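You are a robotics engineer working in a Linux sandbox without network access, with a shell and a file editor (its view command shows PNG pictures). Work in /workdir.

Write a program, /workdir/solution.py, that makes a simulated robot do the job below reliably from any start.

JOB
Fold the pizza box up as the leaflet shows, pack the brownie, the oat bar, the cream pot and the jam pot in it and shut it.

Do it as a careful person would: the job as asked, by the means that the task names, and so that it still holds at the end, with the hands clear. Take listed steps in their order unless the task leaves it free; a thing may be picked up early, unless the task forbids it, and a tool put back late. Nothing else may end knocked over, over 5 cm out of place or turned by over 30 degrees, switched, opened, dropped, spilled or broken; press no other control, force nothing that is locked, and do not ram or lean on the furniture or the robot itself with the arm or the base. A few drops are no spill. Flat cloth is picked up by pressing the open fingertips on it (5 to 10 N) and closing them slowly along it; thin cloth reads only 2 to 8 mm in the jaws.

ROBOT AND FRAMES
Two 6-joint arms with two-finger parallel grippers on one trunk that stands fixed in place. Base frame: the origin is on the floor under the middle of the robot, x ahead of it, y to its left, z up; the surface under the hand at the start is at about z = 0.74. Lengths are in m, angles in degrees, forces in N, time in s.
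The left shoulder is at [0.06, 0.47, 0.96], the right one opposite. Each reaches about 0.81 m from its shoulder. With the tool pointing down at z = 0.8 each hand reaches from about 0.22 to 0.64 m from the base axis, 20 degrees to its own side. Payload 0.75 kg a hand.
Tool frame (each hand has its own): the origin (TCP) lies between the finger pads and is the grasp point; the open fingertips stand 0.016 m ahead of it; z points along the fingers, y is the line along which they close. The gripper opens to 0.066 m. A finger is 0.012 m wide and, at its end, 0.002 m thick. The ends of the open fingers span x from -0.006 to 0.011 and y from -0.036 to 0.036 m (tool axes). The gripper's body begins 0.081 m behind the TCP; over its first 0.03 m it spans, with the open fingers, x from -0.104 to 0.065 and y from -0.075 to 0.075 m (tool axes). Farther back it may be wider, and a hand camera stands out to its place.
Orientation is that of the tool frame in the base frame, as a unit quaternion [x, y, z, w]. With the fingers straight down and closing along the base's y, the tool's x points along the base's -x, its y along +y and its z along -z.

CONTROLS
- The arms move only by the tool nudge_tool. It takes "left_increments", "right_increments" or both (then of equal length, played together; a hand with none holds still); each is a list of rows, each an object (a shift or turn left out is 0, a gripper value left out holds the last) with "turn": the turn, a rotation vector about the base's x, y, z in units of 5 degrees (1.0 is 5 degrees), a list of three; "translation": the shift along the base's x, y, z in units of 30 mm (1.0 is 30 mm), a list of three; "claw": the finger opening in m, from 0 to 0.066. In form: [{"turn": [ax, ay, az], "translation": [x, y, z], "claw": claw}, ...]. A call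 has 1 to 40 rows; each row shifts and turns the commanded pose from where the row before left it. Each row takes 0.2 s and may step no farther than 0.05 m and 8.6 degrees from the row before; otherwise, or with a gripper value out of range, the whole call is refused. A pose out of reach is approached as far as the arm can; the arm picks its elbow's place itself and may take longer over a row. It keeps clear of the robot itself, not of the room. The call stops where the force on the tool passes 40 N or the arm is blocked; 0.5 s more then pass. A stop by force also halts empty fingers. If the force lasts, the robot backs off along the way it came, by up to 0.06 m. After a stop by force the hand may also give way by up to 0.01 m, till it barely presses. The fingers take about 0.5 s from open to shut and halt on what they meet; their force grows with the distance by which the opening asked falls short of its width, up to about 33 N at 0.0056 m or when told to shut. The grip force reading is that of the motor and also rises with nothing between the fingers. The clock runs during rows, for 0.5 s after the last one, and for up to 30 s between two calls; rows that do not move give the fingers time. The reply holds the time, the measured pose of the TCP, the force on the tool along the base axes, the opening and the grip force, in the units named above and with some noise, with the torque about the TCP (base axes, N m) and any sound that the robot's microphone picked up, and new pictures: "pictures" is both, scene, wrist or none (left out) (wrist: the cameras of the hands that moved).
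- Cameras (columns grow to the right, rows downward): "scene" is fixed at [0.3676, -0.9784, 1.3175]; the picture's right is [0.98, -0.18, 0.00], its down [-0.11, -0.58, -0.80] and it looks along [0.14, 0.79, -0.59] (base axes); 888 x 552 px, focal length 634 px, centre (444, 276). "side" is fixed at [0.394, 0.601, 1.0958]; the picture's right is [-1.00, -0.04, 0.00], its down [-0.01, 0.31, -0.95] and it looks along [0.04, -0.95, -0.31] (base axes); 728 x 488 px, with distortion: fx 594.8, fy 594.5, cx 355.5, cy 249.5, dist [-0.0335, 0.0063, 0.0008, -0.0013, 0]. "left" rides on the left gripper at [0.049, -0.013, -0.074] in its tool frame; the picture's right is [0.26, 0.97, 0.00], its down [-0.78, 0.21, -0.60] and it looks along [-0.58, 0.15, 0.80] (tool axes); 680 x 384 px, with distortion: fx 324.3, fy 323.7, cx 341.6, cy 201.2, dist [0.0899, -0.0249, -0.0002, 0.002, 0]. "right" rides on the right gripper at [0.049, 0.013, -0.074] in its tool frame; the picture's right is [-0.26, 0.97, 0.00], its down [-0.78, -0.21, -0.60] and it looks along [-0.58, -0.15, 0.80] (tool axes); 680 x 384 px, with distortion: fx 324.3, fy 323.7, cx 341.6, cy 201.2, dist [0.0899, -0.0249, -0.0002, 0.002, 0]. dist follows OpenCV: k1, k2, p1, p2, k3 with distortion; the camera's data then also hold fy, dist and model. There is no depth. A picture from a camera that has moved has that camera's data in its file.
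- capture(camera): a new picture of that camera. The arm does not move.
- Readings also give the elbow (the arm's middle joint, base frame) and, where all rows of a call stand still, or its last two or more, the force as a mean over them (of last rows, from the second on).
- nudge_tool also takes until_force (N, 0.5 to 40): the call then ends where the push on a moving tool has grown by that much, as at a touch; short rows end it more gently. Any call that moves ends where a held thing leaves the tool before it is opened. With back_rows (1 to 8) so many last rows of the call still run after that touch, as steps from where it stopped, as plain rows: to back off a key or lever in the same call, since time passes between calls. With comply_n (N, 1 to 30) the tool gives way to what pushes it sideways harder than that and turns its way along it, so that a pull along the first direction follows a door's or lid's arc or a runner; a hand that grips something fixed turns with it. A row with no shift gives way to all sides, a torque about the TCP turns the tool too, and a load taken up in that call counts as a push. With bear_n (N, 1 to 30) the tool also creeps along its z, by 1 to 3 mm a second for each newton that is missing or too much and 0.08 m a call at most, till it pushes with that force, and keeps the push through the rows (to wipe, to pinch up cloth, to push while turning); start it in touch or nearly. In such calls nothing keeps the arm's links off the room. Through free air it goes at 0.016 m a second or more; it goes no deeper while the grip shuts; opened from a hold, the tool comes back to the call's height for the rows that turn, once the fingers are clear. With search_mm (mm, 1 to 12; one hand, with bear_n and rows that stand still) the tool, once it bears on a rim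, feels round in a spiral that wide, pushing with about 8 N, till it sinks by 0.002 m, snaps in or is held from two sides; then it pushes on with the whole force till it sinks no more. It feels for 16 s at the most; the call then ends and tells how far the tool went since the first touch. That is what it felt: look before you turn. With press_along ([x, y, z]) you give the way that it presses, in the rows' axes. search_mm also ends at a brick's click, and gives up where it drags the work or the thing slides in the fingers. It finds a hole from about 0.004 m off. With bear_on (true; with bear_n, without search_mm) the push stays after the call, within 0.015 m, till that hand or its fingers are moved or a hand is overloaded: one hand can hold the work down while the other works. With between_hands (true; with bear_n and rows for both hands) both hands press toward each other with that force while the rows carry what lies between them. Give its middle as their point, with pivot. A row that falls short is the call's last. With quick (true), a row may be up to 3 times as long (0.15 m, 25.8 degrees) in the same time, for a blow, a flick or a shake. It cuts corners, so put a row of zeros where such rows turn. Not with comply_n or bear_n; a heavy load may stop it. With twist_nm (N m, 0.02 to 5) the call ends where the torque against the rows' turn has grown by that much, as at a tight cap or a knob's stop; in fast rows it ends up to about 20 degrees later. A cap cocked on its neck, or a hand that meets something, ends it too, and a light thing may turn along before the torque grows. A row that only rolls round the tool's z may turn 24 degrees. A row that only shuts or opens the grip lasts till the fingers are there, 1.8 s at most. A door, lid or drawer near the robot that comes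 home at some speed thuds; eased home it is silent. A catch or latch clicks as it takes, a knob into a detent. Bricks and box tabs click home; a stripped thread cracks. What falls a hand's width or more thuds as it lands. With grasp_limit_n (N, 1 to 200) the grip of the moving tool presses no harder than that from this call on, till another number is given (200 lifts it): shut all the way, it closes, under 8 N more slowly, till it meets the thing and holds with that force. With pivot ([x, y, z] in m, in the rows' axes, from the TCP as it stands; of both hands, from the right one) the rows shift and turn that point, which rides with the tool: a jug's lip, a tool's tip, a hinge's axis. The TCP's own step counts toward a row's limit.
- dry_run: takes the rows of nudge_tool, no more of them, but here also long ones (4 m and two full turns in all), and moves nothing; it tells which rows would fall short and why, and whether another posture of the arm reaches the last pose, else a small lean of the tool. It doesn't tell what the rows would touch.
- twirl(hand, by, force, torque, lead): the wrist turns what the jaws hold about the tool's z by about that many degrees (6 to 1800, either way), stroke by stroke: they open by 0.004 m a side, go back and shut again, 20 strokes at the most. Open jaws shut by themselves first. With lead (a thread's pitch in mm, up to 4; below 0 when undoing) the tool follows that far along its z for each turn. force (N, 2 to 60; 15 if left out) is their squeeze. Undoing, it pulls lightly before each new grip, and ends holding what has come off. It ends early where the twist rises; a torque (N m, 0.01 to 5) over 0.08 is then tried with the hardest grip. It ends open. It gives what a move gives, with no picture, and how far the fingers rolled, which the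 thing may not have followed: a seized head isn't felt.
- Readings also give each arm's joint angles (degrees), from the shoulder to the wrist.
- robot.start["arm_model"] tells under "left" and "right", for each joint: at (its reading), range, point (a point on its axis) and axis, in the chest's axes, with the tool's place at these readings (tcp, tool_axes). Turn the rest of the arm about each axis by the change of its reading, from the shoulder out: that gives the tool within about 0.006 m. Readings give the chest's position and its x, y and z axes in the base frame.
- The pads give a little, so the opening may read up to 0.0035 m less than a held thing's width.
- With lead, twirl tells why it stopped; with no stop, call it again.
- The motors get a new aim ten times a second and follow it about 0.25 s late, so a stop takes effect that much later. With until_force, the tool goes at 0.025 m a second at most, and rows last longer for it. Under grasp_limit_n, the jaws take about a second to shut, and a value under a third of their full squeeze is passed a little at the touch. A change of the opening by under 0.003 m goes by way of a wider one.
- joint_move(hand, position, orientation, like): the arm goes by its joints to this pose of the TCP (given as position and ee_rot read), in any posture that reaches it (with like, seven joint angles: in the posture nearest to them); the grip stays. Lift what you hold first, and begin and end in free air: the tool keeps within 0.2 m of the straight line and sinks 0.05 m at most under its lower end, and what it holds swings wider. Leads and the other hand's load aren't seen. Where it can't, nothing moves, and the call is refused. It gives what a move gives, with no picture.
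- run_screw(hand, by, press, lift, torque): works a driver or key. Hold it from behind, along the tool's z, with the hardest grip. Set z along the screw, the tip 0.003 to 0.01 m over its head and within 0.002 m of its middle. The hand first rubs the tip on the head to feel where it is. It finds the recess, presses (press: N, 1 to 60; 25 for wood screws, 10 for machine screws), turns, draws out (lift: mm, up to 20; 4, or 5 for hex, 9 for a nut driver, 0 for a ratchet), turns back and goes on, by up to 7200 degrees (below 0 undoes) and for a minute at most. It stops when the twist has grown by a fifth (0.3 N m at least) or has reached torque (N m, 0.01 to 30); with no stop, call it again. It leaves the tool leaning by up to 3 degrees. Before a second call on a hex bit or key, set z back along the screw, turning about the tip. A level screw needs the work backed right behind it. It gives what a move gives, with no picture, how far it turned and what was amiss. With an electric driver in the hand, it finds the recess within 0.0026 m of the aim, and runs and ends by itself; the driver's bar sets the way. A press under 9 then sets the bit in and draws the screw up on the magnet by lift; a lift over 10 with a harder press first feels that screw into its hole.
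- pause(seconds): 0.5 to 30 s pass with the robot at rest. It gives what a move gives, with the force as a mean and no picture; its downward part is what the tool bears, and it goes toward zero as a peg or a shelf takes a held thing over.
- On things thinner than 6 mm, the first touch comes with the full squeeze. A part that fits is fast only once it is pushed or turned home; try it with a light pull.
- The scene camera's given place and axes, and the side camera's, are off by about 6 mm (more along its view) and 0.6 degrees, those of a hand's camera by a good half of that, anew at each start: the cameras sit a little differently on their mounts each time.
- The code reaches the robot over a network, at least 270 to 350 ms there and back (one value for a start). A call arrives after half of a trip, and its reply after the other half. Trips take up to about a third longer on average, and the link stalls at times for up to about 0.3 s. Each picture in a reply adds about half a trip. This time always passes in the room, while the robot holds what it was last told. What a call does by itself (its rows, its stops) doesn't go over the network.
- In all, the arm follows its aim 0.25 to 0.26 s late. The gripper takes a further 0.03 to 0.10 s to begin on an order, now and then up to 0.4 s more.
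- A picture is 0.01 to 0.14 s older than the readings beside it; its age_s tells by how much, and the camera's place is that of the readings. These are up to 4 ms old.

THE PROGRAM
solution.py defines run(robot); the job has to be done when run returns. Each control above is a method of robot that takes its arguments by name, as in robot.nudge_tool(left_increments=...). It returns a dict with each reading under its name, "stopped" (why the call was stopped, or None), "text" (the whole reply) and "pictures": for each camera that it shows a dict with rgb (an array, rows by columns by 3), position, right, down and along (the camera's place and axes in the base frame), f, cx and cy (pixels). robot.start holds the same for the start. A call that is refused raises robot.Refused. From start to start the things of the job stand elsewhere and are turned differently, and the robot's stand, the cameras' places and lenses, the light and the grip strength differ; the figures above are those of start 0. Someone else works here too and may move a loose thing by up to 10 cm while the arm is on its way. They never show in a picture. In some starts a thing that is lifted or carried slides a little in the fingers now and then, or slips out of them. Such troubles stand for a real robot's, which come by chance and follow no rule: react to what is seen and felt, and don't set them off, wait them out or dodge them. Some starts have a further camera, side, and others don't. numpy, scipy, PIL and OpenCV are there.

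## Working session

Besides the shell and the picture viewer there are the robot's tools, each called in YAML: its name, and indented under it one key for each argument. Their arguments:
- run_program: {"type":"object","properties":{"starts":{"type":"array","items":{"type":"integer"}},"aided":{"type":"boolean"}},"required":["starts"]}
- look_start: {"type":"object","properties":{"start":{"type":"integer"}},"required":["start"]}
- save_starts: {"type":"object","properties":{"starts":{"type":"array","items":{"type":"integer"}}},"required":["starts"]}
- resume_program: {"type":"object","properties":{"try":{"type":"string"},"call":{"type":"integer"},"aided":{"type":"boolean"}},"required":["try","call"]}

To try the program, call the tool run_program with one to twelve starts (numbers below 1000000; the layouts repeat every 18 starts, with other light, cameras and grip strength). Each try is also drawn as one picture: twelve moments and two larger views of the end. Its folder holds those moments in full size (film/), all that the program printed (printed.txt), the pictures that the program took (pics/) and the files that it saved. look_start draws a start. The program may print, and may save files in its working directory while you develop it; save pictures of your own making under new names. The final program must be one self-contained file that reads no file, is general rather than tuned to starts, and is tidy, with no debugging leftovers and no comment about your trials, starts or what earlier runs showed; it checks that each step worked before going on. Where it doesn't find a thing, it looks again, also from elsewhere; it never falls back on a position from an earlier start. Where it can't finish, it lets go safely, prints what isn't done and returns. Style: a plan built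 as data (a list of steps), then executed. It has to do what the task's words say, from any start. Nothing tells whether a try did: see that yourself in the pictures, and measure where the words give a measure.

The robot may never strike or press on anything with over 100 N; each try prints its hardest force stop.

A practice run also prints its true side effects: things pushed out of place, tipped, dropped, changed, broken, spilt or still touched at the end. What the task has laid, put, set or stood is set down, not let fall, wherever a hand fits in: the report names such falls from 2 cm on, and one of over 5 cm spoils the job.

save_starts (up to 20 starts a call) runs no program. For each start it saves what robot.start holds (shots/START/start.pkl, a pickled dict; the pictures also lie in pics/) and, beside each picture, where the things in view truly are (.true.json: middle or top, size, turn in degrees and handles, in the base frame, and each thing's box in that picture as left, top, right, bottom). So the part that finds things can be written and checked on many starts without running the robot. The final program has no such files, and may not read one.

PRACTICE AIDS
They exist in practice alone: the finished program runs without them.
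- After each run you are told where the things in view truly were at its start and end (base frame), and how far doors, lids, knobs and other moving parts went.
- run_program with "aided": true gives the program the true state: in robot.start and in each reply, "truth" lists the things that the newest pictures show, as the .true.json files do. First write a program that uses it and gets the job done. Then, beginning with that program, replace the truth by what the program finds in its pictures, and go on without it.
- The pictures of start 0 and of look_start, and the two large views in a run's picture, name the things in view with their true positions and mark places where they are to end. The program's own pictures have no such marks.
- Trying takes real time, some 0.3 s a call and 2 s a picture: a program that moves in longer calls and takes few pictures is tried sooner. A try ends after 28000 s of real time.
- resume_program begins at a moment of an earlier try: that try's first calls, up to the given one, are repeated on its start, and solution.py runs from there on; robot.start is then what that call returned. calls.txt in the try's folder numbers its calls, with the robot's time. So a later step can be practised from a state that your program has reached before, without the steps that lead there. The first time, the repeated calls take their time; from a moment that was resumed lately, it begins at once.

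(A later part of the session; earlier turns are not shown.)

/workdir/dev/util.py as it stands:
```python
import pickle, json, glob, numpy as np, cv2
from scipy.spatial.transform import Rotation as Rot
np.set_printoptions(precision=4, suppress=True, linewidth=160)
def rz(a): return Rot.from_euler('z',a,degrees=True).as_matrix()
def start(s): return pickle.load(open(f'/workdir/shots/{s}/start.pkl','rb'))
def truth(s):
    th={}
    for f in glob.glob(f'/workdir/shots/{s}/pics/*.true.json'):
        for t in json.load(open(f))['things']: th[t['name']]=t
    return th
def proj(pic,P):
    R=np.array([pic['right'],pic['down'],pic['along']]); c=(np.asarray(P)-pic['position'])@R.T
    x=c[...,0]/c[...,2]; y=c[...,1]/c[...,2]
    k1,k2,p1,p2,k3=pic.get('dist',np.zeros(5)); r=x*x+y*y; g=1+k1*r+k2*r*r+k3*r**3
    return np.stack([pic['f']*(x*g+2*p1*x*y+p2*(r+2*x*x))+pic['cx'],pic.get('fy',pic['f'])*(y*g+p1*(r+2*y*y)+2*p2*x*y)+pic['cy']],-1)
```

```bash
cd /workdir/dev; tail -n 25 ../runs/098_start42/dev.log | cut -c1-260; cat v.py t33.py bench3.py
```

```text
  see 319 fold WT  WT=33/35 box=[ 387. -278.  173.] e=[ 5.8 -0.8] t=649
  see 333 fold WT  WT=65/66 box=[ 386. -278.  173.] e=[ 5.3 -0.7] t=682
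MARK 333 fold WT t=682
  see 350 fold FW  FW=21/21 WT=67/66 RS=81/82 LS=78/78 box=[ 384. -293.  173.] e=[ 5. -1.] t=712
359 fold FW r in[-18.4   4.9] out[12.3 33.3] F=[1. 1. 6.] slid=0 q4=88,38 w=41.8 g=0 stopped in row 5 (right hand): the held thing left the tool; the commanded pose   
  see 363 fold FW  FW=47/46 WT=61/63 RS=81/82 LS=80/80 box=[ 383. -297.  173.] e=[ 4.  -1.4] t=737
  see 375 fold FW  RS=81/81 box=[ 401. -276.  170.] e=[ 4.6 -2. ] t=759
  see 391 fold FW  FW=46/52 WT=44/57 RS=81/82 LS=81/82 box=[ 399. -277.  170.] e=[ 4.6 -1.2] t=794
400 fold FW r in[-31.    5.4] out[12.8 33.6] F=[ 0.  0. -1.] slid=0 q4=66,30 w=52.1 g=0 stopped in row 5 (right hand): the force on the tool passed its limit at 40 N (t  
  see 403 fold FW  FW=57/55 WT=53/56 RS=78/78 LS=74/75 box=[ 394. -292.  170.] e=[ 4.  -0.2] t=821
MARK 403 fold FW t=821
404 lock_ r in[-32.4 103.2] out[ 33.2 104.4] F=[-1. -1.  4.] slid=4 q4=2,52 w=65.6 g=0   FW=55 IW=1 LBE=88 LFE=78 LS=75 RBE=86 RFE=81 RS=78 WT=56 box=[ 390. -292.  741.] 170.0 tilt=0
407 lock_ r in[-8.8 30.4] out[20.3 24.4] F=[-1. -2.  4.] slid=5 q4=-21,27 w=29.7 g=0   FW=55 IW=1 LBE=88 LFE=78 LS=75 RBE=86 RFE=81 RS=78 WT=56 box=[ 390. -292.  741.] 170.0 tilt=0
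408 lock_ r in[ 4.2 26.8] out[ 6.1 26.4] F=[-2. -2.  8.] slid=5 q4=-22,27 w=1.9 g=30   FW=55 IW=1 LBE=88 LFE=78 LS=75 RBE=86 RFE=81 RS=78 WT=56 box=[ 390. -292.  741.] 170.0 tilt=0
409 lock_ r in[-4.5 26.9] out[-2.3 27.1] F=[7. 7. 7.] slid=2 q4=7,42 w=2.2 g=30   FW=54 IW=1 LBE=88 LFE=77 LS=75 RBE=86 RFE=89 RS=92 WT=56 box=[ 393. -291.  741.] 170.0 tilt=0
410 lock_ r in[-14.   24.6] out[16.  24.1] F=[-4. -6. -5.] slid=2 q4=-1,35 w=30.0 g=0   FW=54 IW=1 LBE=88 LFE=77 LS=75 RBE=86 RFE=84 RS=86 WT=56 box=[ 393. -291.  741.] 169.0 tilt=0
411 lock_ r in[-32.7  93.3] out[33.2 92.9] F=[ 1.  0. -5.] slid=2 q4=1,49 w=65.9 g=0   FW=54 IW=1 LBE=88 LFE=77 LS=75 RBE=86 RFE=84 RS=86 WT=56 box=[ 393. -291.  741.] 169.0 tilt=0
  see 413 lock_  RS=84/86 RFE=80/84 box=[ 394. -313.  169.] e=[  0.9 -21.9] t=841
414 lock_ r in[-35.1  94.1] out[30.8 93. ] F=[-3. -1.  2.] slid=-5 q4=1,62 w=65.9 g=0   FW=54 IW=1 LBE=88 LFE=77 LS=75 RBE=86 RFE=84 RS=86 WT=56 box=[ 393. -291.  741.] 169.0 tilt=0
417 lock_ r in[-150.4  245.1] out[-150.3  242.4] F=[6. 5. 1.] slid=-6 q4=-1,81 w=65.9 g=0   FW=54 IW=1 LBE=88 LFE=77 LS=75 RBE=86 RFE=84 RS=86 WT=56 box=[ 393. -291.  741.] 169.0 tilt=0
420 lock_ r in[-154.   239.4] out[-121.  239.] F=[6. 6. 3.] slid=-6 q4=1,78 w=65.9 g=0   FW=54 IW=1 LBE=88 LFE=77 LS=75 RBE=86 RFE=84 RS=86 WT=56 box=[ 393. -291.  741.] 169.0 tilt=0
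423 lock_ r in[-173.   240.2] out[-140.5  239.2] F=[-5. -5. -4.] slid=-6 q4=2,78 w=65.9 g=0   FW=54 IW=1 LBE=88 LFE=77 LS=75 RBE=86 RFE=84 RS=86 WT=56 box=[ 393. -291.  741.] 169.0 tilt=0
426 lock_ r in[-155.   238.2] out[-154.3  238.8] F=[6. 5. 1.] slid=-6 q4=1,78 w=65.9 g=0   FW=54 IW=1 LBE=88 LFE=77 LS=75 RBE=86 RFE=84 RS=86 WT=56 box=[ 393. -291.  741.] 169.0 tilt=0
TROUBLE 426 lock_ the box cannot be made out
END FW=54 IW=1 LBE=88 LFE=77 LS=75 RBE=86 RFE=84 RS=86 WT=56 box=[ 393. -291.  741.] 169.0 tilt=0
# usage: v.py run cols width  n:cam[:x0,y0,x1,y1] ...
import sys,glob
from util import *
r=sys.argv[1].split('_'); run=sorted(glob.glob(f'/workdir/runs/{int(r[0]):03d}_*'+(f'start{r[1]}' if r[1:] else '')))[0]; cols,w=int(sys.argv[2]),int(sys.argv[3])
log=pickle.load(open(run+'/log.pkl','rb')); ims=[]
ent={e[3] if len(e)>3 else i+1:e for i,e in enumerate(log)}
for a in sys.argv[4:]:
    t=a.split(':'); cam={'r':'right','l':'left','s':'scene','d':'side'}[t[1]]
    ns=[int(t[0])] if '-' not in t[0] else range(int(t[0].split('-')[0]),int(t[0].split('-')[1])+1)
    for n in ns:
        if n not in ent or cam not in ent[n][1].get('pictures',{}): continue
        im=ent[n][1]['pictures'][cam]['rgb']; im=(im if im.ndim==3 else cv2.imdecode(im,1))[:,:,::-1]
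        if len(t)>2: c=list(map(int,t[2].split(','))); im=im[c[1]:c[3],c[0]:c[2]]
        im=(255*(im/255.)**.8).astype(np.uint8)
        im=cv2.resize(im,(w,int(im.shape[0]*w/im.shape[1])),interpolation=cv2.INTER_AREA if w<im.shape[1] else cv2.INTER_CUBIC)
        cv2.putText(im,f'{n} {ent[n][0]}',(4,16),0,.55,(0,0,255),2); ims.append(im)
h=max(i.shape[0] for i in ims); ims=[np.pad(i,((0,h-i.shape[0]),(0,0),(0,0))) for i in ims]
while len(ims)%cols: ims.append(np.zeros_like(ims[0]))
cv2.imwrite('/workdir/dev/a.png',np.vstack([np.hstack(ims[r:r+cols]) for r in range(0,len(ims),cols)]))
from off import *
rn=sys.argv[1]; n=int(sys.argv[2])
log=load(rn); job=cell(log); E=entries(log); S=job.sight
ps=[pic(job,E[n-1]),pic(job,E[n],state=False)]
pic(job,E[n-1])
x0,P0=S.x.copy(),S.P.copy()
print(S['box'], tr(E[n-1])['pizza box']['centre'])
ranges={'right side':S.angles['right side']+vec(-8,8)}
u0=Sight.update
def up(self,p,among=None,least=.5):
    r=u0(self,p,among,least); print(p.camera,r,self.match,self.shown,self['box']); return r
Sight.update=up
ims=[draw(S,p) for p in ps]
print(S.observe(ps,ranges,12))
ims+=[draw(S,p) for p in ps]
show(ims)
# big unnoticed shifts; prints fit figures of true and false fits
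from off import *
from multiprocessing import Pool
EVERY=int(sys.argv[1])
def one(rn):
    log=load(rn); E=entries(log); job=cell(log); S=job.sight; res=[]
    st=pickle.load(open(glob.glob(f'/workdir/runs/{rn}*')[0]+'/states.pkl','rb'))
    ns=[n for n in sorted(st) if n>12 and E[n][2][0]=='capture' and 'pizza box' in st[n]['th']]
    es={n:st[n]['x'][:2]-1000*np.array(st[n]['th']['pizza box']['centre'][:2]) for n in ns}; med=np.median(list(es.values()),0)
    for j,n in enumerate(ns):
        th={k[10:]:v['now'] for k,v in st[n]['th'].items() if 'now' in v}; S.x,S.P=st[n]['x'].copy(),st[n]['P'].copy()
        if j%EVERY: continue
        two=E[n-1][2][0]=='capture' and E[n-1][2][1]['camera']!=E[n][2][1]['camera']
        if not two and S.angles['back wall']<15 or any(abs(S.angles[k]-th.get(k,S.angles[k]))>14 for k in NAMES) or np.linalg.norm(es[n]-med)>6: continue
        ps=[pic(job,E[m],state=False) for m in ((n-1,n) if two else (n,))]
        if any(p.camera=='left' or p.joints is not None and p.opening<50 for p in ps): continue
        ref=S.x.copy(); P=S.P.copy(); rnd=np.random.default_rng(n)
        S.doubt(2,.5); S.update(ps[0],None,.45,ps[1:]); good=S.match
        S.x,S.P=ref.copy(),P.copy(); way=S.box.R[:2,rnd.integers(2)]*rnd.choice([-1,1])*rnd.uniform(15,100); S.x[:2]+=way
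        S.doubt(2,.5); ok=S.update(ps[0],None,.45,ps[1:]); bad=S.match; d=np.linalg.norm((S.x-ref)[:2])
        res.append((rn[-7:],n,E[n][0],ps[0].camera,good,ok and d>4,bad,d))
    return res
if __name__=='__main__':
    with Pool(2) as P: R=sum(P.map(one,sys.argv[2:],1),[])
    for c in('scene','right'):
        print(c,'true bare',np.percentile([100*r[4][2] for r in R if r[3]==c],[50,90,97,100]),'match',np.percentile([100*r[4][0] for r in R if r[3]==c],[0,3,10,50]))
    for r in R:
        if r[5]: print(*r[:4],'%.2f %d %.2f'%r[6],'%.0f'%r[7])
    print(len(R))
```

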